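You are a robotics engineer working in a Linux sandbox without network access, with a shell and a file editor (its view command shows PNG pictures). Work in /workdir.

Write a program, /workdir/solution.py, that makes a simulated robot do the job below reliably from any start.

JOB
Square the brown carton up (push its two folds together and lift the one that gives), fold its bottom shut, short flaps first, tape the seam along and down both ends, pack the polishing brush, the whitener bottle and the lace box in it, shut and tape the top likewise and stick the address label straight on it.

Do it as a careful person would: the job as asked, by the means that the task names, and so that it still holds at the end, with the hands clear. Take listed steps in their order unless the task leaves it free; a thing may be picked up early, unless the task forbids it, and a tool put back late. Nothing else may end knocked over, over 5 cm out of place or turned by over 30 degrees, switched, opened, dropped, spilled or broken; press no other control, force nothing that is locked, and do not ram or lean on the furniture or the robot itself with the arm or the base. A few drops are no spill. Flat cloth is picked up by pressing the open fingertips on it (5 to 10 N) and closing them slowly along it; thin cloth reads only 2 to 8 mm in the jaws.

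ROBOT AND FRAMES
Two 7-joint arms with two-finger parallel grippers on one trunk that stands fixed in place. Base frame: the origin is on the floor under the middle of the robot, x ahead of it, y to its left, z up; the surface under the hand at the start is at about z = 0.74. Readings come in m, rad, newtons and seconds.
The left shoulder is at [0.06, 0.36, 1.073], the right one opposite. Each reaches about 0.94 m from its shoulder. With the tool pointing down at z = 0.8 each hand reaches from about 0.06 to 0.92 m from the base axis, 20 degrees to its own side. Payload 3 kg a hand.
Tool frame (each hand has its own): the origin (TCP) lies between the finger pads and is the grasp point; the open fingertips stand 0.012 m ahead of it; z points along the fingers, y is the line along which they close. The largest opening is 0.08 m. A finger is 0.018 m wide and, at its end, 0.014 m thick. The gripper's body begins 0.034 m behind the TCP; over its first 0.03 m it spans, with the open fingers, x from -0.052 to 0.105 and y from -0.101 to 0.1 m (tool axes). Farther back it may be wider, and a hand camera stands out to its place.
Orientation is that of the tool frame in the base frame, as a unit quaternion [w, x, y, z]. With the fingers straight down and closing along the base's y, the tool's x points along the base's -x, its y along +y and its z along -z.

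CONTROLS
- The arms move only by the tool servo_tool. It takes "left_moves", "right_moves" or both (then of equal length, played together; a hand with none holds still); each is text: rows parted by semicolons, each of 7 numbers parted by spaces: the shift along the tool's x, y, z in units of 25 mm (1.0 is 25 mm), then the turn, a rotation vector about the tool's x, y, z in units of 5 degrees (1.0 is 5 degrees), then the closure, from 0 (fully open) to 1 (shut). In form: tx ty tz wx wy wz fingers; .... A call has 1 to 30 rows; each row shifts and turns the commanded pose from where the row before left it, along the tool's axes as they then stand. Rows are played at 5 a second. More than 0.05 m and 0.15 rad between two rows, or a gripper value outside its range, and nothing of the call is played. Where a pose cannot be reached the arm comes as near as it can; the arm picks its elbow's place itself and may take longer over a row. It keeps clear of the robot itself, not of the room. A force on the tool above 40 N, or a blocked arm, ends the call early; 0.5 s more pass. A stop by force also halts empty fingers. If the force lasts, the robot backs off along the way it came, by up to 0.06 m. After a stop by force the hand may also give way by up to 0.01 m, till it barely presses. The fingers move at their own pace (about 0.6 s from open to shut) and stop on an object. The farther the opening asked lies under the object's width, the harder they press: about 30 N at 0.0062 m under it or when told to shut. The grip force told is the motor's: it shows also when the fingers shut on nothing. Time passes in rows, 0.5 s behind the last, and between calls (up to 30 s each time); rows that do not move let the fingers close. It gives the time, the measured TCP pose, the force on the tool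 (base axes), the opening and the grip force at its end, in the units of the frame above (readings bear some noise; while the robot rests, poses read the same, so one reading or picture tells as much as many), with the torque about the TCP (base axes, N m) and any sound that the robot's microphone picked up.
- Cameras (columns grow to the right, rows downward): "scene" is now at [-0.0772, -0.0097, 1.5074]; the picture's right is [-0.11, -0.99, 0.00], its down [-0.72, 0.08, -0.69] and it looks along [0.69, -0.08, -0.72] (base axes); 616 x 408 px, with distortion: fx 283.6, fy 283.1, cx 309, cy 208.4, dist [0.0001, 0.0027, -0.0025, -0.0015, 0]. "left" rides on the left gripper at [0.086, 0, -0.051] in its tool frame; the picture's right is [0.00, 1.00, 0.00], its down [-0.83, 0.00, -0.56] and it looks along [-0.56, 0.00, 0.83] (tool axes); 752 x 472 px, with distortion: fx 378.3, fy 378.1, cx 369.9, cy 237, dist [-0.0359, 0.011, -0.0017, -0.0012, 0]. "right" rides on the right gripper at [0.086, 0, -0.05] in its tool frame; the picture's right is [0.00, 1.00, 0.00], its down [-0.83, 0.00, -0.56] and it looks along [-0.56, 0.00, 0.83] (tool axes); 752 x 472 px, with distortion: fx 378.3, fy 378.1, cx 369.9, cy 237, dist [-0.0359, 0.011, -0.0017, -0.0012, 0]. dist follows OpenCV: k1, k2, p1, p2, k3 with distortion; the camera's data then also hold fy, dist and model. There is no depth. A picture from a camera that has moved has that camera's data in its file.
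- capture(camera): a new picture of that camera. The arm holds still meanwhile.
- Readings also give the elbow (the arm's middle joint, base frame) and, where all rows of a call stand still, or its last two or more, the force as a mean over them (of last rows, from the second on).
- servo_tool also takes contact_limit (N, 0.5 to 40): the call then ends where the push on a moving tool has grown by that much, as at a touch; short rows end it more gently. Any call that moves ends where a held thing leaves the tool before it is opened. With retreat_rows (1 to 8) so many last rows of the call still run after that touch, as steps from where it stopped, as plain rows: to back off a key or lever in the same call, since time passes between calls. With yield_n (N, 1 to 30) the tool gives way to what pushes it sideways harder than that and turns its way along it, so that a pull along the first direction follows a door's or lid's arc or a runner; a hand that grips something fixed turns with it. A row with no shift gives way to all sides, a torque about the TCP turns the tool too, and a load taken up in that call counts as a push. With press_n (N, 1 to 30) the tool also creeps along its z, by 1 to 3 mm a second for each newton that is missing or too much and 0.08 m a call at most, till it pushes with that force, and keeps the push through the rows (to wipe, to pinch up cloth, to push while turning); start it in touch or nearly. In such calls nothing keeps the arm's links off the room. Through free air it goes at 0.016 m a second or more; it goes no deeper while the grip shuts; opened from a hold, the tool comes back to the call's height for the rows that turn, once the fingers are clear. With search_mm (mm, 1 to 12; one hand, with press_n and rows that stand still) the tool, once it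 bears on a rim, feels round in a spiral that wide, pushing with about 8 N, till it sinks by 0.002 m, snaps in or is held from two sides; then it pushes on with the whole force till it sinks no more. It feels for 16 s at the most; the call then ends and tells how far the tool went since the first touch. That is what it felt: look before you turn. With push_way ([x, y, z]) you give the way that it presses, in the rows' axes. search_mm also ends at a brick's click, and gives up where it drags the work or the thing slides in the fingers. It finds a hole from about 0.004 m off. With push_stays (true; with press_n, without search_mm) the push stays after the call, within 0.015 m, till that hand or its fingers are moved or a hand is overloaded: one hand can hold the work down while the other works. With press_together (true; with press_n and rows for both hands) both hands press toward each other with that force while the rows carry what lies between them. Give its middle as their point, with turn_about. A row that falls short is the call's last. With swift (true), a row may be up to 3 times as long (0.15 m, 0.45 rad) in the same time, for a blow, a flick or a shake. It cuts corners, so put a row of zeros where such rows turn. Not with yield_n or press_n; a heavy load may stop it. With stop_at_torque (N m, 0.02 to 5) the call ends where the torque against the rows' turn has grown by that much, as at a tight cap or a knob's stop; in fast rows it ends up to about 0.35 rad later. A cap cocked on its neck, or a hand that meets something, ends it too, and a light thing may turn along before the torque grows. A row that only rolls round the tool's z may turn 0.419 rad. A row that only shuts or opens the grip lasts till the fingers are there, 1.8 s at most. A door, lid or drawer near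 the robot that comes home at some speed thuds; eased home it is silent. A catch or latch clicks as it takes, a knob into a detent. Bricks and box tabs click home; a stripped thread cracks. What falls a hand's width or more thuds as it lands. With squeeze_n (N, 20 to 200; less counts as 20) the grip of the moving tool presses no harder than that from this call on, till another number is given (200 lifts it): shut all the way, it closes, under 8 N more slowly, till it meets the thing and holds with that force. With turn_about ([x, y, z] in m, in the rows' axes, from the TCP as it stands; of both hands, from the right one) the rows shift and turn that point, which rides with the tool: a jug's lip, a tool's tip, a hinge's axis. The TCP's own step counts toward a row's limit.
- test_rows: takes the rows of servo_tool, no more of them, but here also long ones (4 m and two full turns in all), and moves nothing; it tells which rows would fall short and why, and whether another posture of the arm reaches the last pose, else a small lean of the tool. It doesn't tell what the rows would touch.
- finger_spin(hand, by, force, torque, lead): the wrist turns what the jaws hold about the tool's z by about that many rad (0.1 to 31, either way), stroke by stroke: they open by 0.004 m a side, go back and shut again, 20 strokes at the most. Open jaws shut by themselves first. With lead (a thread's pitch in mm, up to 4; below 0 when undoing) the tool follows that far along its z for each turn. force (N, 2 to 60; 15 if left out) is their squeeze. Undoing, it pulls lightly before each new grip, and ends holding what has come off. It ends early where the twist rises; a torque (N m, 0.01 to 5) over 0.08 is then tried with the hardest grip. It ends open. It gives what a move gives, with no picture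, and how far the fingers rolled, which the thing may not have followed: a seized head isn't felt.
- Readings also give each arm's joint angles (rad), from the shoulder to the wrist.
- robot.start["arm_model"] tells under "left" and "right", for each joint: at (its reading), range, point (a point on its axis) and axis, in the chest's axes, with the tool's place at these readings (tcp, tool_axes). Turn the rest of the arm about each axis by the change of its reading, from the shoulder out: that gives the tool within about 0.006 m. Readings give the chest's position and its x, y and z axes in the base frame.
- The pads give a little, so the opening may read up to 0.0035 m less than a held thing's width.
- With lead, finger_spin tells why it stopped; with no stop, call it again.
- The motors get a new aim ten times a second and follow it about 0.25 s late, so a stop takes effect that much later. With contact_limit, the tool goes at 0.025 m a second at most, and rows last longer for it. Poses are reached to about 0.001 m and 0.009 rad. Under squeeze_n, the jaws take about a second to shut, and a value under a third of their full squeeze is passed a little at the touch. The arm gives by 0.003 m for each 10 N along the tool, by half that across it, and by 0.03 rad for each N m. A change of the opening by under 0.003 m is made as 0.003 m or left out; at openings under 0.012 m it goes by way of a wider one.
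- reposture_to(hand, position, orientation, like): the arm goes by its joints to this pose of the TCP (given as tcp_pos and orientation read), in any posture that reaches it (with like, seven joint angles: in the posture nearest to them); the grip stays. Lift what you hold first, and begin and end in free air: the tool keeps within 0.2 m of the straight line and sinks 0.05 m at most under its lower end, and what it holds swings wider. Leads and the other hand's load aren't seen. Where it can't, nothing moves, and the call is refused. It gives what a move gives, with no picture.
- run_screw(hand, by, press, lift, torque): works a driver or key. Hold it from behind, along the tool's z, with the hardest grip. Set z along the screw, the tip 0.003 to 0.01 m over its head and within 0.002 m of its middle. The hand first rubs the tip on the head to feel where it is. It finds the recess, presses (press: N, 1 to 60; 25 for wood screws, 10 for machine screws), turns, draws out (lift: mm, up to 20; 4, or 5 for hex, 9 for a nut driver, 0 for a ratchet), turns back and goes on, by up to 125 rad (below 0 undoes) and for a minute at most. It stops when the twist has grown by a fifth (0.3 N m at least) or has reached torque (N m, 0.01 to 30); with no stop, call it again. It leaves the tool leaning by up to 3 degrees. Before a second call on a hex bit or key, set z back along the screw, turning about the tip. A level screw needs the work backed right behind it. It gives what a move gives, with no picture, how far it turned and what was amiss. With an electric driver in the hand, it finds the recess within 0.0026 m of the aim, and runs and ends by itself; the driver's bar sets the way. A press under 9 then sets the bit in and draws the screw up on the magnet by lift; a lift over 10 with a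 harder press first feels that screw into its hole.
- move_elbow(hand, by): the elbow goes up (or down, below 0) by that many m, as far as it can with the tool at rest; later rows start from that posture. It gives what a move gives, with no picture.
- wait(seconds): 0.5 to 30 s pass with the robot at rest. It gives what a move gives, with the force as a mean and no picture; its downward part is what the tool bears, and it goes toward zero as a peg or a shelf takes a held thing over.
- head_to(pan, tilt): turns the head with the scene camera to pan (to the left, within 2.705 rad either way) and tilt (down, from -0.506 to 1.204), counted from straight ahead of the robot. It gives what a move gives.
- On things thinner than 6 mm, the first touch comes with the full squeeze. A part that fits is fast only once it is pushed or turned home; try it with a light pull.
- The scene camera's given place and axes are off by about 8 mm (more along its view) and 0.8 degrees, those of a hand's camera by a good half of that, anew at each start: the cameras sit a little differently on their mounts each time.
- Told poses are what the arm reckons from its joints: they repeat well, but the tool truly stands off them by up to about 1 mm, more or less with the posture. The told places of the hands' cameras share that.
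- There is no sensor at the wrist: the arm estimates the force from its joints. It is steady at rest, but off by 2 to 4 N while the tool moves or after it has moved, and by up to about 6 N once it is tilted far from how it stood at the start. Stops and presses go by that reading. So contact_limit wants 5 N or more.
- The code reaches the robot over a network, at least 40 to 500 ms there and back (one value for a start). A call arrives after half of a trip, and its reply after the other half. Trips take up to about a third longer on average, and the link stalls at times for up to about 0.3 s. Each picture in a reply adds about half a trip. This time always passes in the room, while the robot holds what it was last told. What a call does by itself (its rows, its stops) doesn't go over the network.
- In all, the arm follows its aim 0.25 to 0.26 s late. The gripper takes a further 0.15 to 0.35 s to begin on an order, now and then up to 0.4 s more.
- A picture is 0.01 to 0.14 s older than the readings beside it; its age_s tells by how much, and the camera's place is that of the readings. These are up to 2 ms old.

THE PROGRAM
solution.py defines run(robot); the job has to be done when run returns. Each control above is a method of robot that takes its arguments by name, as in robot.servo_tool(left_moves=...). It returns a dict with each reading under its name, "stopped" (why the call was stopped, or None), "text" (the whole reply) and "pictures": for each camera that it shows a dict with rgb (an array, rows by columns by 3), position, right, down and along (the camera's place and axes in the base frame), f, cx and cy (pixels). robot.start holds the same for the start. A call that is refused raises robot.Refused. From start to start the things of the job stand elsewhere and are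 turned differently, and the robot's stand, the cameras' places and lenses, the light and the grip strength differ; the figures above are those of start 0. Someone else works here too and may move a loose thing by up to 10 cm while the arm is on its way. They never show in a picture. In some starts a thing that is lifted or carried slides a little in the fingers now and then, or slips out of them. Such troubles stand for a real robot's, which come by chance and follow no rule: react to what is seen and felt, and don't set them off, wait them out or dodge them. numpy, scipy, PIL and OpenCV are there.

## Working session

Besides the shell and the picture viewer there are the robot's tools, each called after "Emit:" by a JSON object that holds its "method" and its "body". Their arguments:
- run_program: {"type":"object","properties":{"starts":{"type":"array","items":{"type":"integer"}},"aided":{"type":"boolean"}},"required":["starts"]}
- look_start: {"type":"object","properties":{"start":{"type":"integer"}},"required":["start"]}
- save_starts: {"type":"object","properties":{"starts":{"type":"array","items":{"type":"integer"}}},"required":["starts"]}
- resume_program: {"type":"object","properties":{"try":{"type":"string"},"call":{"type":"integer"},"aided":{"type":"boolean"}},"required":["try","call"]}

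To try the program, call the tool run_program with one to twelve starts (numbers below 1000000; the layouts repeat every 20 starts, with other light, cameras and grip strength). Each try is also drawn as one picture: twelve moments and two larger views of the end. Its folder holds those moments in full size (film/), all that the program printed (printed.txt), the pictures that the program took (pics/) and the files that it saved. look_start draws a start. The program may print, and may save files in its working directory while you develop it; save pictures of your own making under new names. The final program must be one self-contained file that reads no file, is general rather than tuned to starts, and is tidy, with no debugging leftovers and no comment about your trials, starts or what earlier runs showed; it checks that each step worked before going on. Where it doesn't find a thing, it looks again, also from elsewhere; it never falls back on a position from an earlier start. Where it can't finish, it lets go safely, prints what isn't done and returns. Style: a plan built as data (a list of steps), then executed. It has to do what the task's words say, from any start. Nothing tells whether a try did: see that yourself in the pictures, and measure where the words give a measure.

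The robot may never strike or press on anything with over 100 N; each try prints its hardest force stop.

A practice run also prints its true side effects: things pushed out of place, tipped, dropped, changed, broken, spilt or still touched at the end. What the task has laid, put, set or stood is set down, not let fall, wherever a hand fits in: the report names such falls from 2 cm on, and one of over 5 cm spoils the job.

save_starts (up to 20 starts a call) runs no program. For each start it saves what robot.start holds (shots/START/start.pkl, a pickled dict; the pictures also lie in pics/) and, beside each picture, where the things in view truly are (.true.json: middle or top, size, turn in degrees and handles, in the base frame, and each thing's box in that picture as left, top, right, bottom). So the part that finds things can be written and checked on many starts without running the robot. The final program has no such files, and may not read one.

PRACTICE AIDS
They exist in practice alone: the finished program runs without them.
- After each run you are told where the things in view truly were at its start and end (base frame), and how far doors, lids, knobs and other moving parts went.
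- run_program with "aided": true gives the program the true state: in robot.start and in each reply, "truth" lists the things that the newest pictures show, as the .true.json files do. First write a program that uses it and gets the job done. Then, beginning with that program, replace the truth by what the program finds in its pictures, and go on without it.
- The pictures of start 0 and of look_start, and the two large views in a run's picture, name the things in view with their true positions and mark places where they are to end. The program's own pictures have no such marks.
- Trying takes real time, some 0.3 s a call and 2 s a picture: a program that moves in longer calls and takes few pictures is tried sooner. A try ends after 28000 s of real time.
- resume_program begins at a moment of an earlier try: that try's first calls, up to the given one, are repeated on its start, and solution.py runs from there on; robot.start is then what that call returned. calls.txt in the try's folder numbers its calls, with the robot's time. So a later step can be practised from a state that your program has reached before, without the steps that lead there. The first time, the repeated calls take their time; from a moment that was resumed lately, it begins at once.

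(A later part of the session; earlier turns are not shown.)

```bash
cd /workdir && cat parts/76_pack.py parts/80_plan.py parts/60_bench.py
```

```text
def stowing_plan(bench, carton, name, each):
    """The merit and the choice of the hand that is best placed to put a thing in."""
    plans = [(0, None)]
    for hand in HANDS:
        merit, choices = bench.choose({hand: stowing_ways(carton, name)}, each=each)
        if merit and not bench.pickings(name, hand, carton):
            unhindered = bench.choose({hand: fetching_ways(bench.things[name], GRIPS[name])}, without=bench.things, each=6)
            merit = min(merit, unhindered[0], 0.9)
        plans.append((merit, choices))
    return max(plans, key=lambda plan: plan[0])


def slide_free(bench, hand, name):
    """Slides a thing away from its neighbours until there is room for the hand round it."""
    hands, pose, bulk = bench.hands, bench.things[name], [bench.carton.block()]
    block, = blocks_of(name, pose)
    others = bench.blocks(name) + bulk
    needed = min(0.008, clearance(points_of(block), 0.0, others) - 0.001)
    slides = sorted(itertools.product((0.02, 0.035, 0.05, 0.07, 0.1), range(0, 360, 30)),
                    key=lambda slide: slide[0] * (1 + abs(sin(slide[1]))))
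    for by in (far * heading(pose[2] + way) for far, way in slides):
        swept = np.concatenate([points_of(block) + k * by for k in (0.3, 0.6, 1)])
        if clearance(swept, 0.0, others) < needed or swept[:, 0].min() < bench.edge + 0.01:
            continue
        if bench.choose({hand: fetching_ways(pose + by, GRIPS[name])}, bulk, [name])[0] < 0.9:
            continue
        rated = bench.choose_either(sliding_ways(block.centre + block.half * Z, by), bulk=bulk, without=[name])
        if rated[0] > 0.3:
            tracks = bench.begin(rated)
            hands.alight({h: poses[1] for h, poses in tracks.items()})
            hands.play(tracks, 2, 3, step=0.003, hold=1)
            hands.play(tracks, 3)
            bench.locate()
            return
    raise Trouble(f"there is no room for the hand round the {name}")


def packing_merit(bench, carton, to_beat, each=20):
    merit = shutting_merit(bench, carton, to_beat, each)
    for name in GOODS:
        if merit > to_beat and name in bench.things:
            merit = min(merit, stowing_plan(bench, carton, name, each // 2)[0])
    return merit


def pack(bench, name):
    hands = bench.hands
    if name not in bench.things:
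        return
    choices = stowing_plan(bench, bench.carton, name, THOROUGH)[1]
    if not choices:
        raise Trouble(f"no hand can bring the {name} into the carton")
    hand, = choices
    if not bench.pickings(name, hand, bench.carton):
        slide_free(bench, hand, name)
    take(bench, hand, name, bench.pickings(name, hand, bench.carton), GENTLE)
    tracks = bench.begin((1, choices))
    bench.view(hand)
    hands.play(tracks, 1, 5, step=0.008, swing=0.05, hold=1)
    bench.view(hand)
    hands.play(tracks, 5, 6, step=0.002, hold=1, contact_limit=8)
    if abs(hands.gap(hand) - GRIPS[name][0].width) > 0.005 or hands.pose(hand).p[2] > tracks[hand][5].p[2] + 0.015:
        raise Trouble(f"the {name} did not reach the carton's floor")
    hands.grip({hand: tracks[hand][-1].gap}, squeeze_n=FIRM)
    del bench.held[hand]
    hands.load[hand] = NO_LOAD
    hands.play(tracks, 6, step=0.012)
    bench.view(hand)
    bench.locate()

# ---------------------------------------------------------------- the plan

PLAN = [
    ("find the things", survey, ()),
    ("slide the flat carton clear", slide_clear, ()),
    ("open the carton", open_carton, ()),
    ("stand it bottom up", stand_up, ()),
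    ("square it", true_up, ()),
    ("bring it within reach", move_to_work_place, (shutting_merit,)),
    ("fold the bottom's short flaps", fold_short_flaps, ()),
    ("fold the bottom's long flaps", fold_long_flaps, ()),
    ("tape the bottom", tape_seam, ()),
    ("make room to turn it", move_to_work_place, (turning_merit,)),
    ("turn the carton over", turn_over, ()),
    ("bring it within reach again", move_to_work_place, (packing_merit,)),
    ("pack the lace box", pack, (BOX,)),
    ("pack the polishing brush", pack, (BRUSH,)),
    ("pack the whitener bottle", pack, (BOTTLE,)),
    ("fold the top's short flaps", fold_short_flaps, ()),
    ("fold the top's long flaps", fold_long_flaps, ()),
    ("tape the top", tape_seam, ()),
]

# ---------------------------------------------------------------- what is known of the workplace

def blocks_of(name, pose):
    """Blocks that cover a thing where it stands."""
    def block(x, y, yaw, length, width, height):
        return upright_block(posed(vec(x, y, 0), pose), pose[2] + yaw, length, width, TABLE, TABLE + height)

    if name == GUN:
        return ([block(0.036, 0.011, yaw, 0.104, 0.06, 0.058) for yaw in (0, 60, 120)]
                + [block(-0.088, -0.017, 0, 0.135, 0.035, 0.048), block(0.115, -0.03, -30, 0.09, 0.04, 0.058)])
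    if name == LEAFLET:
        axes = turn(Z, pose[2]) @ turn(Y, 19)
        return [Block(posed(TABLE * Z, pose) + axes @ vec(0.074, 0, 0.15), axes, vec(0.08, 0.215, 0.16))]
    return [block(*{BOX: (0, 0, 0, 0.085, 0.048, 0.03), BRUSH: (0, 0, 0, 0.12, 0.042, 0.038),
                    BOTTLE: (0, 0, 0, 0.04, 0.04, 0.071), LABEL: (0.014, 0, 0, 0.142, 0.12, 0.076)}[name])]


def looking_ways(target, gap):
    """The hand's camera circles over a point."""
    ways = []
    for first in range(0, 360, 45):
        poses = []
        for azimuth in range(first, first + 151, 30):
            R = tool_axes(leaning(heading(azimuth), -17), heading(azimuth))
            poses.append(placed(target - 0.34 * leaning(heading(azimuth), 17), R, CAMERA, gap))
        ways.append(Way(poses))
    return ways


def for_both(ways, *arguments):
    return {hand: ways(*arguments, hand) for hand in HANDS}


class Bench:
    """The robot's knowledge of the table and what is on it, and the means to keep that up to date."""

    def __init__(self, robot):
        self.robot = robot
        self.hands = Hands(robot)
        self.planner = self.hands.planner
        self.mounts = {camera: np.zeros(6) for camera in ("scene", *HANDS)}
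        self.table, self.fixed = None, []
        self.carton, self.maybe = None, []
        self.things, self.held, self.rated = {}, {}, {}

    @property
    def edge(self):
        return self.table.centre[0] - self.table.half[0]

    def blocks(self, *without):
        """Everything that is not to be touched."""
        return self.fixed + [block for name, pose in self.things.items() if name not in without
                             for block in blocks_of(name, pose)]

    def everything(self):
        return self.blocks() + ([self.carton.block()] if self.carton else [])

    # looking

    def view(self, camera="scene"):
        return View(self.robot.capture(camera=camera)["pictures"][camera], self.mounts[camera], self.hands.all_balls())

    def free(self, view):
        """Where a picture shows the table's top, hidden neither by the arms nor by the carton."""
        floor = view.on_level(view.rays, TABLE)
        free = (view.arm_depth > 2) & (np.abs(floor - self.table.centre)[..., :2] < self.table.half[:2] - 0.004).all(2)
        if self.carton and self.carton.shear > 10:
            free &= ~cv2.dilate(shape_of(view, view.project(self.carton.panels())).astype(np.uint8), np.ones((5, 5))).astype(bool)
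        return free

    def sight(self, view, name, near=None, seen=0.7):
        """The best sighting of a thing, or None."""
        for s in sightings(view, KINDS[name], self.free(view)):
            if s.match > 0.55 and s.seen > seen and (near is None or math.dist(s.pose[:2], near[:2]) < 0.16):
                return s
        return None

    def note_room(self, view):
        """Walls behind and to the right of the table, cupboards behind the robot, and the leaflets."""
        self.table = table_top(view)
        right = self.table.centre[1] - self.table.half[1]
        self.fixed = [upright_block((self.edge + 1.2, 0), 0, 1, 4, 0, 2.5),
                      upright_block((0.5, right - 0.52), 0, 4, 1, 0, 2.5),
                      upright_block((self.edge - 0.96, right - 0.05), 0, 1, 1, 0, 2.5)]
        for s in sightings(view, KINDS[LEAFLET], self.free(view)):
            if s.match > 0.7 and s.seen > 0.15 and s.pose[0] > self.edge + 0.3 and abs(s.pose[2]) < 40:
                self.fixed += blocks_of(LEAFLET, s.pose)

    def aim_head(self, pan=0.0, tilt=0.0):
        self.hands.now = self.robot.head_to(pan=math.atan2(-0.1, self.edge + 0.3) + pan,
                                            tilt=math.atan2(0.7, self.edge + 0.28) + tilt)

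    def review(self, view):
        """Notes the new places of things that have been moved, and names them."""
        moved = []
        for name, pose in self.things.items():
            s = self.sight(view, name, pose, seen=0.6)
            if s and math.dist(s.pose[:2], pose[:2]) > 0.012:
                self.things[name] = s.pose
                moved.append(name)
        return moved

    def fit_carton(self, view, guesses, reach):
        fits = [refine_carton(view, guess) for guess in search_carton(view, guesses, reach)]
        return max(fits, key=lambda fit: fit[1], default=(None, 0))

    def expect(self, likeliest, *others):
        """Notes the states that the next move may leave the carton in."""
        self.maybe = [likeliest, self.carton, *others]
        self.carton = likeliest

    def locate(self):
        """Clears the view and finds the carton and the loose things anew."""
        self.hands.park(self.everything())
        view = self.view()
        carton, score = self.fit_carton(view, self.maybe, 0.035)
        if score < 0.8:
            turned = [c._replace(yaw=c.yaw + yaw) for c in self.maybe for yaw in range(-24, 25, 6)]
            carton, score = max((carton, score), self.fit_carton(view, turned, 0.12), key=lambda fit: fit[1])
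        if score < 0.65:
            raise Trouble("the carton is not to be made out")
        self.carton, self.maybe = carton, [carton]
        self.review(view)
        return carton

    def recheck(self):
        """Makes sure that nothing was moved while the arms were on their way."""
        view = self.view()
        shifts = np.array([(x, y, 0) for x in np.arange(-0.11, 0.111, 0.005) for y in np.arange(-0.11, 0.111, 0.005)])
        scores = carton_scores(view, self.carton, shifts)
        here = scores[np.linalg.norm(shifts, axis=1) < 0.008].max()
        moved = self.review(view) + ["carton"] * bool(scores.max() > max(here + 0.1, 0.6))
        if moved:
            raise Trouble("moved meanwhile: " + ", ".join(moved))

    # reaching

    def choose(self, ways, bulk=(), without=(), each=12):
        """The merit and the best choice for each hand that has ways; another hand is taken as parked."""
        rated = {}
        for h in ways:
            rated[h] = self.planner.rate(h, ways[h], self.blocks(*without), bulk, self.hands.load[h], each)
            if not rated[h]:
                return 0, None
        if len(rated) == 2:
            return self.planner.pair(rated["left"], rated["right"])
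        merit, choice = beside(rated[h], *self.hands.parked_balls(OTHER[h]))
        return merit, choice and {h: choice}

    def choose_either(self, ways, **options):
        return max((self.choose({h: ways}, **options) for h in HANDS), key=lambda rated: rated[0])

    def pickings(self, name, hand, carton):
        """The good choices with which a hand can pick a thing up beside the carton, the best first."""
        key = (name, hand, repr(self.things))
        if key not in self.rated:
            choices = self.planner.rate(hand, fetching_ways(self.things[name], GRIPS[name]), self.blocks(name), each=THOROUGH)
            self.rated[key] = varied([choice for choice in choices if choice.merit > 0.4], 40)
        block = carton.block()
        return [choice for choice in self.rated[key] if clearance(*choice.balls, [block]).min() > 0.008]

    def take_up(self, rated, busy=None):
        """Brings the hands to the beginnings of their chosen ways. Gives the ways' poses."""
        if not rated[1]:
            raise Trouble("the arms cannot reach there")
        self.hands.take_up(rated[1], self.everything(), busy)
        return {h: choice.way.poses for h, choice in rated[1].items()}

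    def begin(self, rated):
        """Takes up the chosen ways, sets the fingers and looks once more."""
        tracks = self.take_up(rated)
        self.hands.play(tracks, 0, 1, hold=2)
        self.recheck()
        return tracks
```

```bash
cd /workdir && cat parts/10_geometry.py parts/20_arm.py parts/30_planner.py
```

```text
import heapq
import itertools
import math
from collections import namedtuple

import cv2
import numpy as np
from scipy.optimize import least_squares
from scipy.spatial.transform import Rotation

HANDS = ("left", "right")
OTHER = {"left": "right", "right": "left"}
TABLE = 0.74
TIP = 0.012
OPEN = 0.08
STIFFNESS = 2500
GENTLE, FIRM = 20, 200
X, Y, Z = np.eye(3)
CAMERA = np.array([0.086, 0, -0.05])

Pose = namedtuple("Pose", "p R gap")
Block = namedtuple("Block", "centre axes half")


class Trouble(Exception):
    """A step did not work out."""


# ---------------------------------------------------------------- geometry

def vec(*values):
    return np.array(values, float)


def unit(v):
    return np.asarray(v, float) / np.linalg.norm(v)


def sin(degrees):
    return math.sin(math.radians(degrees))


def cos(degrees):
    return math.cos(math.radians(degrees))


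def heading(degrees):
    return vec(cos(degrees), sin(degrees), 0)


def bearing(v):
    return math.degrees(math.atan2(v[1], v[0]))


def wrap(degrees, period=360):
    return (degrees + period / 2) % period - period / 2


def cross(a, b):
    return vec(a[1] * b[2] - a[2] * b[1], a[2] * b[0] - a[0] * b[2], a[0] * b[1] - a[1] * b[0])


def turn(axis, degrees):
    """The matrix of a turn about a unit axis."""
    K = np.array([[0, -axis[2], axis[1]], [axis[2], 0, -axis[0]], [-axis[1], axis[0], 0]])
    return np.eye(3) + sin(degrees) * K + (1 - cos(degrees)) * K @ K


def tool_axes(fingers, camera):
    """The tool's axes with the fingers along one direction and the camera towards another."""
    z = unit(fingers)
    x = unit(camera - z * (camera @ z))
    return np.column_stack([x, cross(z, x), z])


def leaning(towards, degrees):
    """The fingers' direction when the wrist leans from upright towards a level direction."""
    return -Z * cos(degrees) - towards * sin(degrees)


def placed(point, R, own, gap):
    """The pose that brings a point of the tool (own, in its axes) to a point of the room."""
    return Pose(point - R @ own, R, gap)


def shifted(pose, by, gap=None):
    return Pose(pose.p + by, pose.R, pose.gap if gap is None else gap)


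def upright_block(xy, yaw, length, width, low, high):
    return Block(vec(xy[0], xy[1], (low + high) / 2), turn(Z, yaw), vec(length, width, high - low) / 2)


def points_of(block):
    return block.centre + (np.array(list(itertools.product(np.linspace(-1, 1, 5), repeat=3))) * block.half) @ block.axes.T


def clearance(centres, radii, blocks):
    """The least distance from balls (... x m x 3) to any of the blocks."""
    least = np.full(centres.shape[:-2], 1.0)
    for block in blocks:
        out = np.abs((centres - block.centre) @ block.axes) - block.half
        inside = np.minimum(np.maximum(np.maximum(out[..., 0], out[..., 1]), out[..., 2]), 0)
        np.maximum(out, 0, out=out)
        least = np.minimum(least, (np.sqrt(np.einsum("...i,...i", out, out)) + inside - radii).min(-1))
    return least


def between(a, ra, b, rb):
    """The least distance between two sets of balls."""
    square = (a * a).sum(-1)[..., :, None] + (b * b).sum(-1)[..., None, :] - 2 * a @ b.swapaxes(-1, -2)
    return (np.sqrt(np.maximum(square, 0)) - ra[:, None] - rb).min((-1, -2))


# ---------------------------------------------------------------- the arms

def _hand_balls():
    fingers = [((0, s * y, z), r) for s in (-1, 1)
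               for y, z, r in ((0.007, 0.004, 0.009), (0.011, -0.009, 0.010), (0.017, -0.023, 0.012))]
    body = [((0, y, -0.055), 0.022) for y in np.linspace(-0.08, 0.08, 7)]
    body += [((0, y, -0.08), 0.028) for y in np.linspace(-0.075, 0.075, 5)]
    body += [((-0.037, 0, -0.062), 0.021), ((0.093, 0, -0.06), 0.02), ((0.06, 0, -0.075), 0.012)]
    body += [((0, y, -0.12), 0.028) for y in (-0.06, 0.06)]
    body += [((0, 0, z), 0.048) for z in (-0.125, -0.165, -0.205, -0.24)]
    centres = np.array([c for c, _ in fingers + body], float)
    spread = np.zeros_like(centres)
    spread[:len(fingers), 1] = np.sign(centres[:len(fingers), 1]) / 2
    return centres, spread, np.array([r for _, r in fingers + body])


HAND_CENTRES, HAND_SPREAD, HAND_RADII = _hand_balls()
FINGER_BALLS = 6
NO_LOAD = (np.zeros((0, 3)), np.zeros(0))
TRUNK = Block(vec(-0.14, 0, 1.0), np.eye(3), vec(0.14, 0.11, 0.6))
FLOOR = upright_block((0.8, 0), 0, 1.2, 3, 0, TABLE)


def hand_balls(p, R, gap, load=NO_LOAD):
    """Balls that cover the hand and what it carries, for arrays of poses."""
    own = np.concatenate([HAND_CENTRES, load[0]])
    spread = np.concatenate([HAND_SPREAD, 0 * load[0]])
    own = own + np.asarray(gap)[..., None, None] * spread
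    return p[..., None, :] + own @ R.swapaxes(-1, -2), np.concatenate([HAND_RADII, load[1]])


class Arm:
    """Kinematics and a ball model of one arm, for many postures at once."""

    def __init__(self, model, chest):
        self.at = np.array(model["at"])
        self.low, self.high = np.array(model["range"]).T
        self.axis = np.array([unit(a) for a in model["axis"]])
        self.point = np.array(model["point"]) + chest
        self.tcp = np.array(model["tcp"]) + chest
        self.tool = Rotation.from_matrix(np.array(model["tool_axes"]).T).as_matrix()
        self.cross = np.array([np.cross(np.eye(3), a) for a in self.axis])
        self.inward = -np.sign(self.point[0, 1])
        column = self.point[0] - np.outer([0.0, 0.1, 0.2, 0.3], Z)
        self.bases = np.vstack([column, column * (1, -1, 1)]), np.tile((0.085, 0.072, 0.072, 0.09), 2)

    def forward(self, q):
        """Joint points, joint axes, TCP and tool axes of postures (n x 7)."""
        d = (q - self.at)[..., None, None]
        turns = np.eye(3) + np.sin(d) * self.cross + (1 - np.cos(d)) * (self.cross @ self.cross)
        R, t = np.broadcast_to(np.eye(3), (len(q), 3, 3)), np.zeros((len(q), 3))
        points, axes = np.empty((2, len(q), 7, 3))
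        for i in range(7):
            points[:, i], axes[:, i] = R @ self.point[i] + t, R @ self.axis[i]
            R = R @ turns[:, i]
            t = points[:, i] - R @ self.point[i]
        return points, axes, R @ self.tcp + t, R @ self.tool

    def solve(self, q, p, R, steps, ease=0.0):
        """Postures near q that reach the poses, and their misses; ease draws them away from the joints' ends."""
        middle, half = (self.low + self.high) / 2, (self.high - self.low) / 2
        for k in range(steps + 1):
            points, axes, tcp, tool = self.forward(q)
            error = np.hstack([p - tcp, 0.3 * Rotation.from_matrix(R @ tool.swapaxes(1, 2)).as_rotvec()])
            if k == steps:
                return q, np.linalg.norm(error, axis=1)
            J = np.concatenate([np.cross(axes, tcp[:, None] - points), 0.3 * axes], 2)
            u = (q - middle) / half
            free = -ease * (k < steps - 3) * (0.1 * u + 3 * u ** 7)
            rest = error - np.einsum("nij,ni->nj", J, free)
            step = (J @ np.linalg.solve(J.swapaxes(1, 2) @ J + 2e-4 * np.eye(6), rest[..., None]))[..., 0] + free
            q = np.clip(q + step / np.maximum(1, np.abs(step).max(1, keepdims=True) / 0.6), self.low, self.high)

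    def slack(self, q):
        """How far a posture is from the nearest end of a joint, a stretched elbow counting as one."""
        return np.minimum(np.minimum(q - self.low, self.high - q).min(-1), 0.6 * (q[..., 3] - 0.55))

    def balls(self, q):
        """Balls that cover upper arm (5), forearm (5) and wrist (2)."""
        P, A, _, _ = self.forward(q.reshape(-1, 7))
        along = A[:, 4] * np.sign(np.sum(A[:, 4] * (P[:, 4] - P[:, 3]), 1))[:, None]
        out = [(P[:, 1] + k * (P[:, 2] - P[:, 1]), 0.064) for k in (0.3, 0.55, 0.8)]
        out += [(P[:, 3] + k * A[:, 3], 0.064) for k in (-0.05, 0.05)]
        out += [(P[:, 4] - k * along, 0.06) for k in (0.3, 0.23)]
        out += [(P[:, 4] - k * along + 0.075 * self.inward * A[:, 5], 0.04) for k in (0.16, 0.1, 0.05)]
        out += [(P[:, 4] + k * self.inward * A[:, 5], 0.055) for k in (0.0, 0.07)]
        centres = np.stack([c for c, _ in out], 1)
        return centres.reshape(q.shape[:-1] + (len(out), 3)), np.array([r for _, r in out])

    def room(self, q, hand, blocks):
        """The arm's clearance from the blocks, from the trunk, from both arms' bases and from its own hand."""
        centres, radii = self.balls(q)
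        return np.minimum.reduce([
            clearance(centres, radii, [TRUNK, *blocks]),
            between(centres[..., 5:, :], radii[5:], *self.bases),
            between(*hand, *self.bases),
            between(*hand, centres[..., :9, :], radii[:9]) + 0.01])


# ---------------------------------------------------------------- choosing postures

Way = namedtuple("Way", "poses side cost note", defaults=(0, 0.0, None))
Choice = namedtuple("Choice", "way postures balls merit")
THOROUGH = 60


def merit(slack, room):
    """1 and more is comfortable, below 0 is impossible."""
    slack, room = (slack - 0.04) / 0.2, room / 0.02
    return np.minimum(np.minimum(slack, room), 1) + 0.1 * np.clip(slack, 0, 3) + 0.05 * np.clip(room, 0, 3)


class Planner:
    """Picks, among several ways to do a step, the one that leaves the arms most room."""

    def __init__(self, start):
        chest = np.array(start["chest position"])
        self.arms = {h: Arm(start["arm_model"][h], chest) for h in HANDS}
        self.random = np.random.default_rng(0)

    def seeds(self, hand, targets, each):
        arm = self.arms[hand]
        n = len(targets) * each
        q = self.random.uniform([0, -0.6, -1.5, 1.2, -2.2, 0.4, arm.low[6] + 0.5],
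                                [0, 0.9, 1.5, 2.6, 2.2, 2.2, arm.high[6] - 0.5], (n, 7))
        offset = np.repeat(targets, each, 0) - arm.point[0]
        q[:, 0] = arm.axis[0, 2] * np.arctan2(offset[:, 1], offset[:, 0]) - 0.7 * q[:, 2]
        return np.clip(q, arm.low, arm.high)

    def rate(self, hand, ways, blocks, bulk=(), load=NO_LOAD, each=12):
        """Follows all ways from several postures, best first. Only fingers and load may touch the bulk."""
        arm = self.arms[hand]
        p = np.array([[pose.p for pose in way.poses] for way in ways])
        R = np.array([[pose.R for pose in way.poses] for way in ways])
        centres, radii = hand_balls(p, R, [[pose.gap for pose in way.poses] for way in ways], load)
        body = slice(FINGER_BALLS, len(HAND_RADII))
        hand_room = np.minimum(2 * clearance(centres, radii, [TRUNK, *blocks]),
                               3 * clearance(centres[..., body, :], radii[body], [FLOOR, *bulk]) + 0.012).min(1)
        index = np.flatnonzero(hand_room > 0)
        if not len(index):
            return []
        middle = p.shape[1] // 2
        q = self.seeds(hand, p[index, middle], each)
        index = np.repeat(index, each)
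        q, miss = arm.solve(q, p[index, middle], R[index, middle], 14, ease=0.15)
        track = q[:, None]
        for k in (*range(middle - 1, -1, -1), *range(middle + 1, p.shape[1]), None):
            good = (miss < 0.003) & (arm.slack(q) > 0.04)
            index, track = index[good], track[good]
            if not len(index):
                return []
            if k is not None:
                neighbour = track[:, 0 if k < middle else -1]
                q, miss = arm.solve(neighbour, p[index, k], R[index, k], 3)
                miss += np.abs(q - neighbour).max(1) > 1.0
                track = np.concatenate([q[:, None], track] if k < middle else [track, q[:, None]], 1)
        room = arm.room(track, (centres[index], radii), [FLOOR, *blocks, *bulk]).min(1)
        worth = merit(arm.slack(track).min(1), np.minimum(room, hand_room[index]))
        worth -= np.array([way.cost for way in ways])[index] * (worth > 0) * np.minimum(worth, 1)
        worth *= 1 - 0.04 * np.abs(track[:, 0, :3]).sum(1)
        links, link_radii = arm.balls(track)
        return [Choice(ways[index[i]], track[i],
                       (np.concatenate([links[i], centres[index[i]]], 1), np.concatenate([link_radii, radii])),
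                       worth[i]) for i in np.argsort(-worth) if worth[i] > 0]

    @staticmethod
    def pair(lefts, rights, keep=14):
        """The best two choices, one for each hand, that belong together and keep clear of each other."""
        best, best_merit = None, 0
        for side in {choice.way.side for choice in lefts}:
            L, R = (varied([c for c in choices if c.way.side == side], keep) for choices in (lefts, rights))
            if not L or not R:
                continue
            right_balls = np.array([c.balls[0] for c in R])
            for left in L:
                if left.merit <= best_merit:
                    break
                room = between(*left.balls, right_balls, R[0].balls[1]).min(1)
                own = np.array([c.merit for c in R])
                worth = np.minimum(np.minimum(own, left.merit), room / 0.02) + 0.01 * (own + left.merit) * (room > 0)
                if worth.max() > best_merit:
                    best, best_merit = {"left": left, "right": R[worth.argmax()]}, worth.max()
        return best_merit, best


def beside(choices, centres, radii):
    """The merit and the best of the choices, given another arm that may be at any of some places (n x m x 3)."""
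    best = (0, None)
    for choice in choices:
        if choice.merit <= best[0]:
            break
        room = between(choice.balls[0][:, None], choice.balls[1], centres, radii).min()
        best = max(best, (min(choice.merit, room / 0.02), choice), key=lambda rated: rated[0])
    return best


def varied(choices, keep):
    """The best few choices, leaving out those that repeat a way in nearly the same posture."""
    kept = []
    for choice in choices:
        if all(c.way is not choice.way or np.abs(c.postures[0] - choice.postures[0]).max() > 0.45 for c in kept):
            kept.append(choice)
            if len(kept) == keep:
                break
    return kept
```

```bash
cd /workdir && cat parts/40_hands.py parts/46_carton.py
```

```text
# ---------------------------------------------------------------- moving

class Hands:
    """Drives both arms and keeps track of what they were told."""

    def __init__(self, robot):
        self.robot = robot
        self.planner = Planner(robot.start)
        self.now = robot.start
        self.aim = {h: self.pose(h) for h in HANDS}
        self.load = {h: NO_LOAD for h in HANDS}

    def pose(self, hand):
        w, x, y, z = self.now[hand + "_orientation"]
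        return Pose(np.array(self.now[hand + "_tcp_pos"]), Rotation.from_quat([x, y, z, w]).as_matrix(),
                    self.now[hand + "_finger_gap"])

    def posture(self, hand):
        return np.array(self.now[hand + "_joint angles"])

    def force(self, hand):
        return np.array(self.now[hand + "_contact_force"])

    def gap(self, hand):
        return self.now[hand + "_finger_gap"]

    def wait(self, seconds):
        self.now = self.robot.wait(seconds=seconds)

    def follow(self, tracks, step=0.04, swing=0.13, hold=0, **options):
        """Takes the hands through their poses together. Tells whether a touch ended it early."""
        rows = {h: [self.aim[h]] for h in tracks}
        for goals in zip(*tracks.values()):
            legs = {h: (rows[h][-1], goal, Rotation.from_matrix(rows[h][-1].R.T @ goal.R).as_rotvec())
                    for h, goal in zip(tracks, goals)}
            count = max(math.ceil(max(np.linalg.norm(b.p - a.p) / step, np.linalg.norm(w) / swing, 0.5) - 1e-6)
                        for a, b, w in legs.values())
            for h, (a, b, w) in legs.items():
                rows[h] += [Pose(a.p + (b.p - a.p) * k, a.R @ Rotation.from_rotvec(w * k).as_matrix(), b.gap)
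                            for k in np.arange(1, count + 1) / count]
        for h in rows:
            rows[h] += [rows[h][-1]] * hold
        for first in range(0, len(next(iter(rows.values()))) - 1, 30):
            part = {h: rows[h][first:first + 31] for h in rows}
            self.now = self.robot.servo_tool(**{h + "_moves": self.text(part[h]) for h in part}, **options)
            short = "out of reach" in self.now["text"]
            for h in part:
                free = short or self.now["stopped"] or "press_n" in options
                self.aim[h] = self.pose(h)._replace(gap=part[h][-1].gap) if free else part[h][-1]
            if short:
                raise Trouble(next(line for line in self.now["text"].split("\n") if "out of reach" in line))
            if self.now["stopped"]:
                if "contact_limit" in options and "changed by" in self.now["stopped"]:
                    return True
                raise Trouble(self.now["stopped"])
        return False

    @staticmethod
    def text(poses):
        rows = []
        for a, b in zip(poses, poses[1:]):
            spin = Rotation.from_matrix(a.R.T @ b.R).as_rotvec(degrees=True) / 5
            closure = min(1.0, max(0.0, 1 - b.gap / OPEN))
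            rows.append(" ".join(f"{v:.5f}" for v in (*(a.R.T @ (b.p - a.p) / 0.025), *spin, closure)))
        return ";".join(rows)

    def play(self, tracks, first, last=None, **options):
        return self.follow({h: poses[first:last] for h, poses in tracks.items()}, **options)

    def move(self, hand, *poses, **options):
        return self.follow({hand: poses}, **options)

    def shift(self, hand, by, gap=None, **options):
        return self.move(hand, shifted(self.aim[hand], by, gap), **options)

    def grip(self, gaps, hold=3, **options):
        self.follow({h: [self.aim[h]._replace(gap=gap)] for h, gap in gaps.items()}, hold=hold, **options)

    def alight(self, poses):
        """Comes down on something hard, so slowly at last that it does not knock."""
        self.follow({h: [shifted(pose, 0.02 * Z)] for h, pose in poses.items()}, step=0.02)
        self.follow({h: [shifted(pose, 0.007 * Z)] for h, pose in poses.items()}, step=0.005)
        self.follow({h: [pose] for h, pose in poses.items()}, step=0.0012, hold=1)

    def feel_down(self, hand, pose, above, below):
        """Lowers the hand until it bears on something near a pose. Gives the height of the first touch over that pose."""
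        self.move(hand, shifted(pose, above * Z), step=0.01, hold=1)
        free = self.force(hand)[2]
        while self.force(hand)[2] < free + 6:
            if self.aim[hand].p[2] < pose.p[2] - below:
                raise Trouble(f"the {hand} hand felt nothing")
            self.shift(hand, -0.003 * Z, hold=1)
        return self.aim[hand].p[2] + (self.force(hand)[2] - free) / STIFFNESS - pose.p[2]

    def balls(self, hand, q):
        """Balls that cover an arm, its hand and its load in postures q (n x 7)."""
        arm = self.planner.arms[hand]
        _, _, p, R = arm.forward(q)
        own = hand_balls(p, R, np.full(len(q), max(self.gap(hand), self.aim[hand].gap)), self.load[hand])
        links = arm.balls(q)
        return own, (np.concatenate([links[0], own[0]], 1), np.concatenate([links[1], own[1]]))

    def all_balls(self):
        sets = [self.planner.arms["left"].bases]
        for h in HANDS:
            centres, radii = self.balls(h, self.posture(h)[None])[1]
            sets.append((centres[0], radii))
        return [np.concatenate(column) for column in zip(*sets)]

    def room(self, hand, q, other, blocks):
        own, whole = self.balls(hand, q)
        return np.minimum.reduce([clearance(*own, [TRUNK, *blocks]), self.planner.arms[hand].room(q, own, blocks),
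                                  between(*whole, *self.balls(OTHER[hand], other[None])[1]) - 0.01])

    def route(self, hand, begin, end, other, blocks):
        """Postures to pass through so that the arm gets from begin to end clear of everything, or None."""
        arm, random = self.planner.arms[hand], self.planner.random
        if np.abs(end - begin).max() < 0.02:
            return [end]
        needed = min(0.03, self.room(hand, np.array([begin, end]), other, blocks).min() - 0.004)
        if needed < -0.025:
            return None
        k = np.linspace(0, 1, 14)[:, None]

        def free(a, b):
            line = a[..., None, :] + (b - a)[..., None, :] * k
            return self.room(hand, line.reshape(-1, 7), other, blocks).reshape(-1, len(k)).min(1) > needed

        if free(begin, end)[0]:
            return [end]
        for spread in (0.3, 0.6, 0.9):
            vias = begin + (end - begin) * random.uniform(0.1, 0.9, (120, 1)) + random.normal(0, spread, (120, 7))
            vias = vias[arm.slack(vias) > 0.15]
            vias = vias[np.argsort(np.linalg.norm(vias - begin, axis=1) + np.linalg.norm(vias - end, axis=1))]
            vias = vias[self.room(hand, vias, other, blocks) > 0.04]
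            vias = vias[free(begin, vias)] if len(vias) else vias
            vias = vias[free(vias, end)] if len(vias) else vias
            if len(vias):
                return [vias[0], end]
        return None

    def swing(self, hand, route, last=None):
        """Goes through the postures by the joints, in legs short enough to stay on the checked line."""
        for end in route:
            begin = self.posture(hand)
            legs = math.ceil(np.abs((end - begin) * vec(1, 1, 1, 1, 0.7, 0.7, 0.4)).max() / 0.9 - 0.01 * (not last))
            for k in range(1, legs + 1):
                q = begin + (end - begin) * k / legs
                _, _, p, R = self.planner.arms[hand].forward(q[None])
                p, R = (last.p, last.R) if last and end is route[-1] and k == legs else (p[0], R[0])
                x, y, z, w = Rotation.from_matrix(R).as_quat()
                try:
                    self.now = self.robot.reposture_to(hand=hand, position=p.tolist(), orientation=[w, x, y, z],
                                                       like=q.tolist())
                except self.robot.Refused as refusal:
                    raise Trouble(f"the {hand} arm found no way: {refusal}") from None
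                if self.now["stopped"]:
                    self.aim[hand] = self.pose(hand)._replace(gap=self.aim[hand].gap)
                    raise Trouble(self.now["stopped"])
                self.aim[hand] = Pose(p, R, self.aim[hand].gap)

    def parking(self, hand):
        """A posture high up on the arm's own side."""
        arm = self.planner.arms[hand]
        p, R = vec(0.42, -arm.inward * 0.40, 1.2), tool_axes(-Z, -X)
        return arm.solve(vec(0, -0.2, 0, 2.0, 0, 1.2, 0)[None], p, R, 12)[0][0]

    def parked_balls(self, hand):
        return self.balls(hand, self.parking(hand)[None])[1]

    def take_up(self, choices, blocks, busy=None):
        """Brings the arms to the first postures of their choices; one without a choice parks, unless it is busy."""
        goals = [(h, choices[h].postures[0], choices[h].way.poses[0]) if h in choices else (h, self.parking(h), None)
                 for h in sorted(HANDS, key=lambda h: h in choices) if h != busy]
        blocks = [FLOOR, *blocks]
        parks = [(h, self.parking(h), None) for h in HANDS if h != busy]
        for before in ([], parks[:1], parks[1:], parks, parks[::-1]):
            for order in (goals, goals[::-1])[:len(goals)]:
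                q, routes = {h: self.posture(h) for h in HANDS}, []
                for hand, end, last in before + order:
                    routes.append((hand, self.route(hand, q[hand], end, q[OTHER[hand]], blocks), last))
                    if routes[-1][1] is None:
                        break
                    q[hand] = end
                else:
                    for hand, route, last in routes:
                        self.swing(hand, route, last)
                    return
        raise Trouble("the arms found no free way")

    def park(self, blocks, busy=None):
        self.take_up({}, blocks, busy)


# ---------------------------------------------------------------- the carton

LENGTH, WIDTH, HEIGHT = 0.24, 0.17, 0.101
CARD, FLAP, TAPE = 0.0035, 0.085, 0.048
LYING, BOTTOM_UP, UPRIGHT = "lying", "bottom up", "upright"
SHUT = (90, 90, 90, 90)
RIM = {BOTTOM_UP: 0.9255, UPRIGHT: 0.844}


def face_shares(firsts, seconds):
    """Weights that turn a panel's four corners into a grid of points on it."""
    return np.array([((1 - a) * (1 - b), a * (1 - b), a * b, (1 - a) * b) for a in firsts for b in seconds])


class Carton(namedtuple("Carton", "stance x y yaw shear flaps", defaults=(90, (0, 0, 0, 0)))):
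    """The carton's middle, the heading of its length, the angle between its walls and those of its upper flaps.

    Walls and flaps are counted from the front one, which lies on the side away from `across`.
    """

    @property
    def along(self):
        return heading(self.yaw)

    @property
    def across(self):
        return heading(self.yaw + 90)

    @property
    def middle(self):
        return vec(self.x, self.y, 0)

    @property
    def shut(self):
        return min(self.flaps[::2]) > 78

    def at(self, along, across, up):
        """A point measured from the middle of the standing carton's rim."""
        return self.middle + along * self.along + across * self.across + (RIM[self.stance] + up) * Z

    def frame(self):
        """The middle of the tube and its axes, the last of which runs through it."""
        if self.stance == LYING:
            return (self.middle + (TABLE + CARD + WIDTH * sin(self.shear) / 2) * Z,
                    np.column_stack([self.along, Z, -self.across]))
        return self.at(0, 0, -HEIGHT / 2), np.column_stack([self.along, self.across, Z])

    def panels(self):
        """The bare outer faces of the walls, the upper flaps and, while they are open, the lower flaps."""
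        long, short = LENGTH * X, WIDTH * heading(self.shear)
        corners = np.array([0 * X, long, long + short, short]) - (long + short) / 2
        walls, upper, lower = [], [], []
        bare = (FLAP - TAPE / 2, 0.002) if self.shut else (FLAP, FLAP)
        for k, angle in enumerate(self.flaps):
            a, b = corners[k], corners[(k + 1) % 4]
            run = unit(b - a)
            out, half = cross(run, Z), (HEIGHT / 2 - CARD * (k % 2)) * Z
            walls.append(np.array([a - half, b - half, b + half, a + half]) + CARD * out)
            for flaps, way, fold, reach in ((upper, 1, angle, bare[k % 2]), (lower, -1, 0, FLAP)):
                hinge = np.array([a + 0.002 * run, b - 0.002 * run]) + way * half
                hinge += CARD * (out * cos(fold) + way * Z * sin(fold))
                flaps.append(np.vstack([hinge, hinge[::-1] + reach * (way * Z * cos(fold) - out * sin(fold))]))
        middle, axes = self.frame()
        return np.array(walls + upper + lower * (self.stance != UPRIGHT)) @ axes.T + middle

    def block(self):
        middle, axes = self.frame()
        own = ((self.panels() - middle) @ axes).reshape(-1, 3)
        return Block(middle + axes @ (own.min(0) + own.max(0)) / 2, axes, np.ptp(own, axis=0) / 2)

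    def body(self):
        """The block of the standing carton without its upper flaps and its rim."""
        block = self._replace(flaps=SHUT).block()
        return block._replace(centre=block.centre - 0.012 * Z)

    def overhang(self, edge):
        return edge - self.panels()[..., 0].min()

    def points(self):
        return (face_shares(np.linspace(0, 1, 9), (0, 0.5, 1)) @ self.panels()).reshape(-1, 3)

    def room(self, blocks):
        """How far the carton keeps from the blocks."""
        return clearance(self.points(), 0.0, blocks)

    def numbers(self):
        return vec(self.x, self.y, self.yaw, self.shear, *self.flaps)

    def with_numbers(self, numbers):
        return Carton(self.stance, *numbers[:4], tuple(numbers[4:]))


def edge_pieces(view, carton):
    """The visible pieces of the carton's edges, as a function that gives five points of each for any such carton."""
    panels = carton.panels()
    picks = []
    for p, flat in enumerate(view.project(panels)):
        for k in range(4):
            hinge = k % 2 == 0 if p < 4 else k == 0
            if not hinge or (4 <= p < 8 and carton.flaps[p - 4] > 40) or (p < 4 and k == 0 and carton.stance == UPRIGHT):
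                count = round(np.linalg.norm(flat[k] - flat[(k + 1) % 4]) / 16)
                picks += [(p, k, (n + np.linspace(0.1, 0.9, 5)) / count) for n in range(count)]
    p, k, share = (np.array(column) for column in zip(*picks))

    def points(panels):
        return panels[p, k][:, None] + share[..., None] * (panels[p, (k + 1) % 4] - panels[p, k])[:, None]

    marks, eye = points(panels), view.camera()[0]
    visible = view.shows(marks).all(1)
    sight = (eye - marks) / np.linalg.norm(eye - marks, axis=2, keepdims=True)
    for a, b, _, d in panels:
        inverse = np.linalg.inv(np.column_stack([b - a, d - a, unit(cross(b - a, d - a))]))
        own, way = (marks - a) @ inverse.T, sight @ inverse.T
        far = -own[..., 2] / (way[..., 2] + 1e-9)
        hit = own[..., :2] + far[..., None] * way[..., :2]
        visible &= ((far > 0.002) & (np.abs(hit - 0.5) < 0.495).all(2)).sum(1) < 2
    p, k, share = p[visible], k[visible], share[visible]
    return (lambda other: points(other.panels())), p


def normals_of(pixels):
    run = pixels[..., -1, :] - pixels[..., 0, :]
    return run[..., ::-1] * (1, -1) / (np.linalg.norm(run, axis=-1, keepdims=True) + 1e-9)


def edge_strength(view, pixels, normals):
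    """From 0 to 1, how much of an edge the picture shows along each piece."""
    step = view.sample(view.tone, pixels + normals[..., None, :]) - view.sample(view.tone, pixels - normals[..., None, :])
    mean = np.linalg.norm(step.mean(-2), axis=-1)
    return mean / (mean + 0.08)


def carton_scores(view, carton, shifts):
    """How well the picture's edges and colours bear out the carton, for each of some shifts."""
    marks = edge_pieces(view, carton)[0](carton)[:, ::2]
    faces = (face_shares((0.08, 0.5, 0.92), (0.15, 0.85)) @ carton.panels()).reshape(-1, 3)
    faces = faces[view.shows(faces)]
    if min(len(marks), len(faces)) < 8:
        return np.zeros(len(shifts))
    pixels = view.project(marks + shifts[:, None, None])
    return (np.minimum(edge_strength(view, pixels, normals_of(pixels)) / 0.62, 1).mean(1)
            + 0.6 * view.sample(view.card, view.project(faces + shifts[:, None])).mean(1)) / 1.6


def search_carton(view, guesses, reach):
    """The few best of the guesses, each shifted by up to a reach to where it fits the picture best."""
    steps = np.arange(-reach, reach + 0.001, 0.005)
    shifts = np.array([(x, y, 0) for x in steps for y in steps])
    rated = []
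    for guess in guesses:
        scores = carton_scores(view, guess, shifts)
        x, y, _ = shifts[scores.argmax()]
        rated.append((scores.max(), guess._replace(x=guess.x + x, y=guess.y + y)))
    return [guess for _, guess in sorted(rated, key=lambda pair: -pair[0])[:4]]


def refine_carton(view, carton):
    """Draws the carton's edges onto the picture's. Gives the carton and how well it then fits."""
    prior = carton.numbers()
    rigid = carton.shear < 4 or carton.stance == UPRIGHT or carton.shut
    spread = vec(0.02, 0.02, 5, 0.1 if rigid else 5, *[0.3 if carton.stance == LYING else 4] * 4)
    for reach in (4, 2.5, 2):
        points, _ = edge_pieces(view, carton)
        pixels = view.project(points(carton))
        normals = normals_of(pixels)
        offsets = np.arange(-reach, reach + 0.1, 0.25)
        profile = edge_strength(view, pixels + offsets[:, None, None, None] * normals[:, None], normals)
        best = (profile / (1 - profile) * np.exp(-0.5 * (offsets[:, None] / reach) ** 2)).argmax(0)
        weight = profile[best, np.arange(len(best))] * (best > 0) * (best < len(offsets) - 1)
        found = (pixels[:, 2] * normals).sum(1) + offsets[best]

        def residuals(numbers):
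            miss = (view.project(points(carton.with_numbers(numbers))[:, 2]) * normals).sum(1) - found
            return np.concatenate([2 * weight * np.sign(miss) * np.sqrt(np.log1p(miss ** 2)), (numbers - prior) / spread])

        carton = carton.with_numbers(least_squares(residuals, carton.numbers(), x_scale=spread, max_nfev=8).x)
    return carton, carton_scores(view, carton, np.zeros((1, 3)))[0]
```

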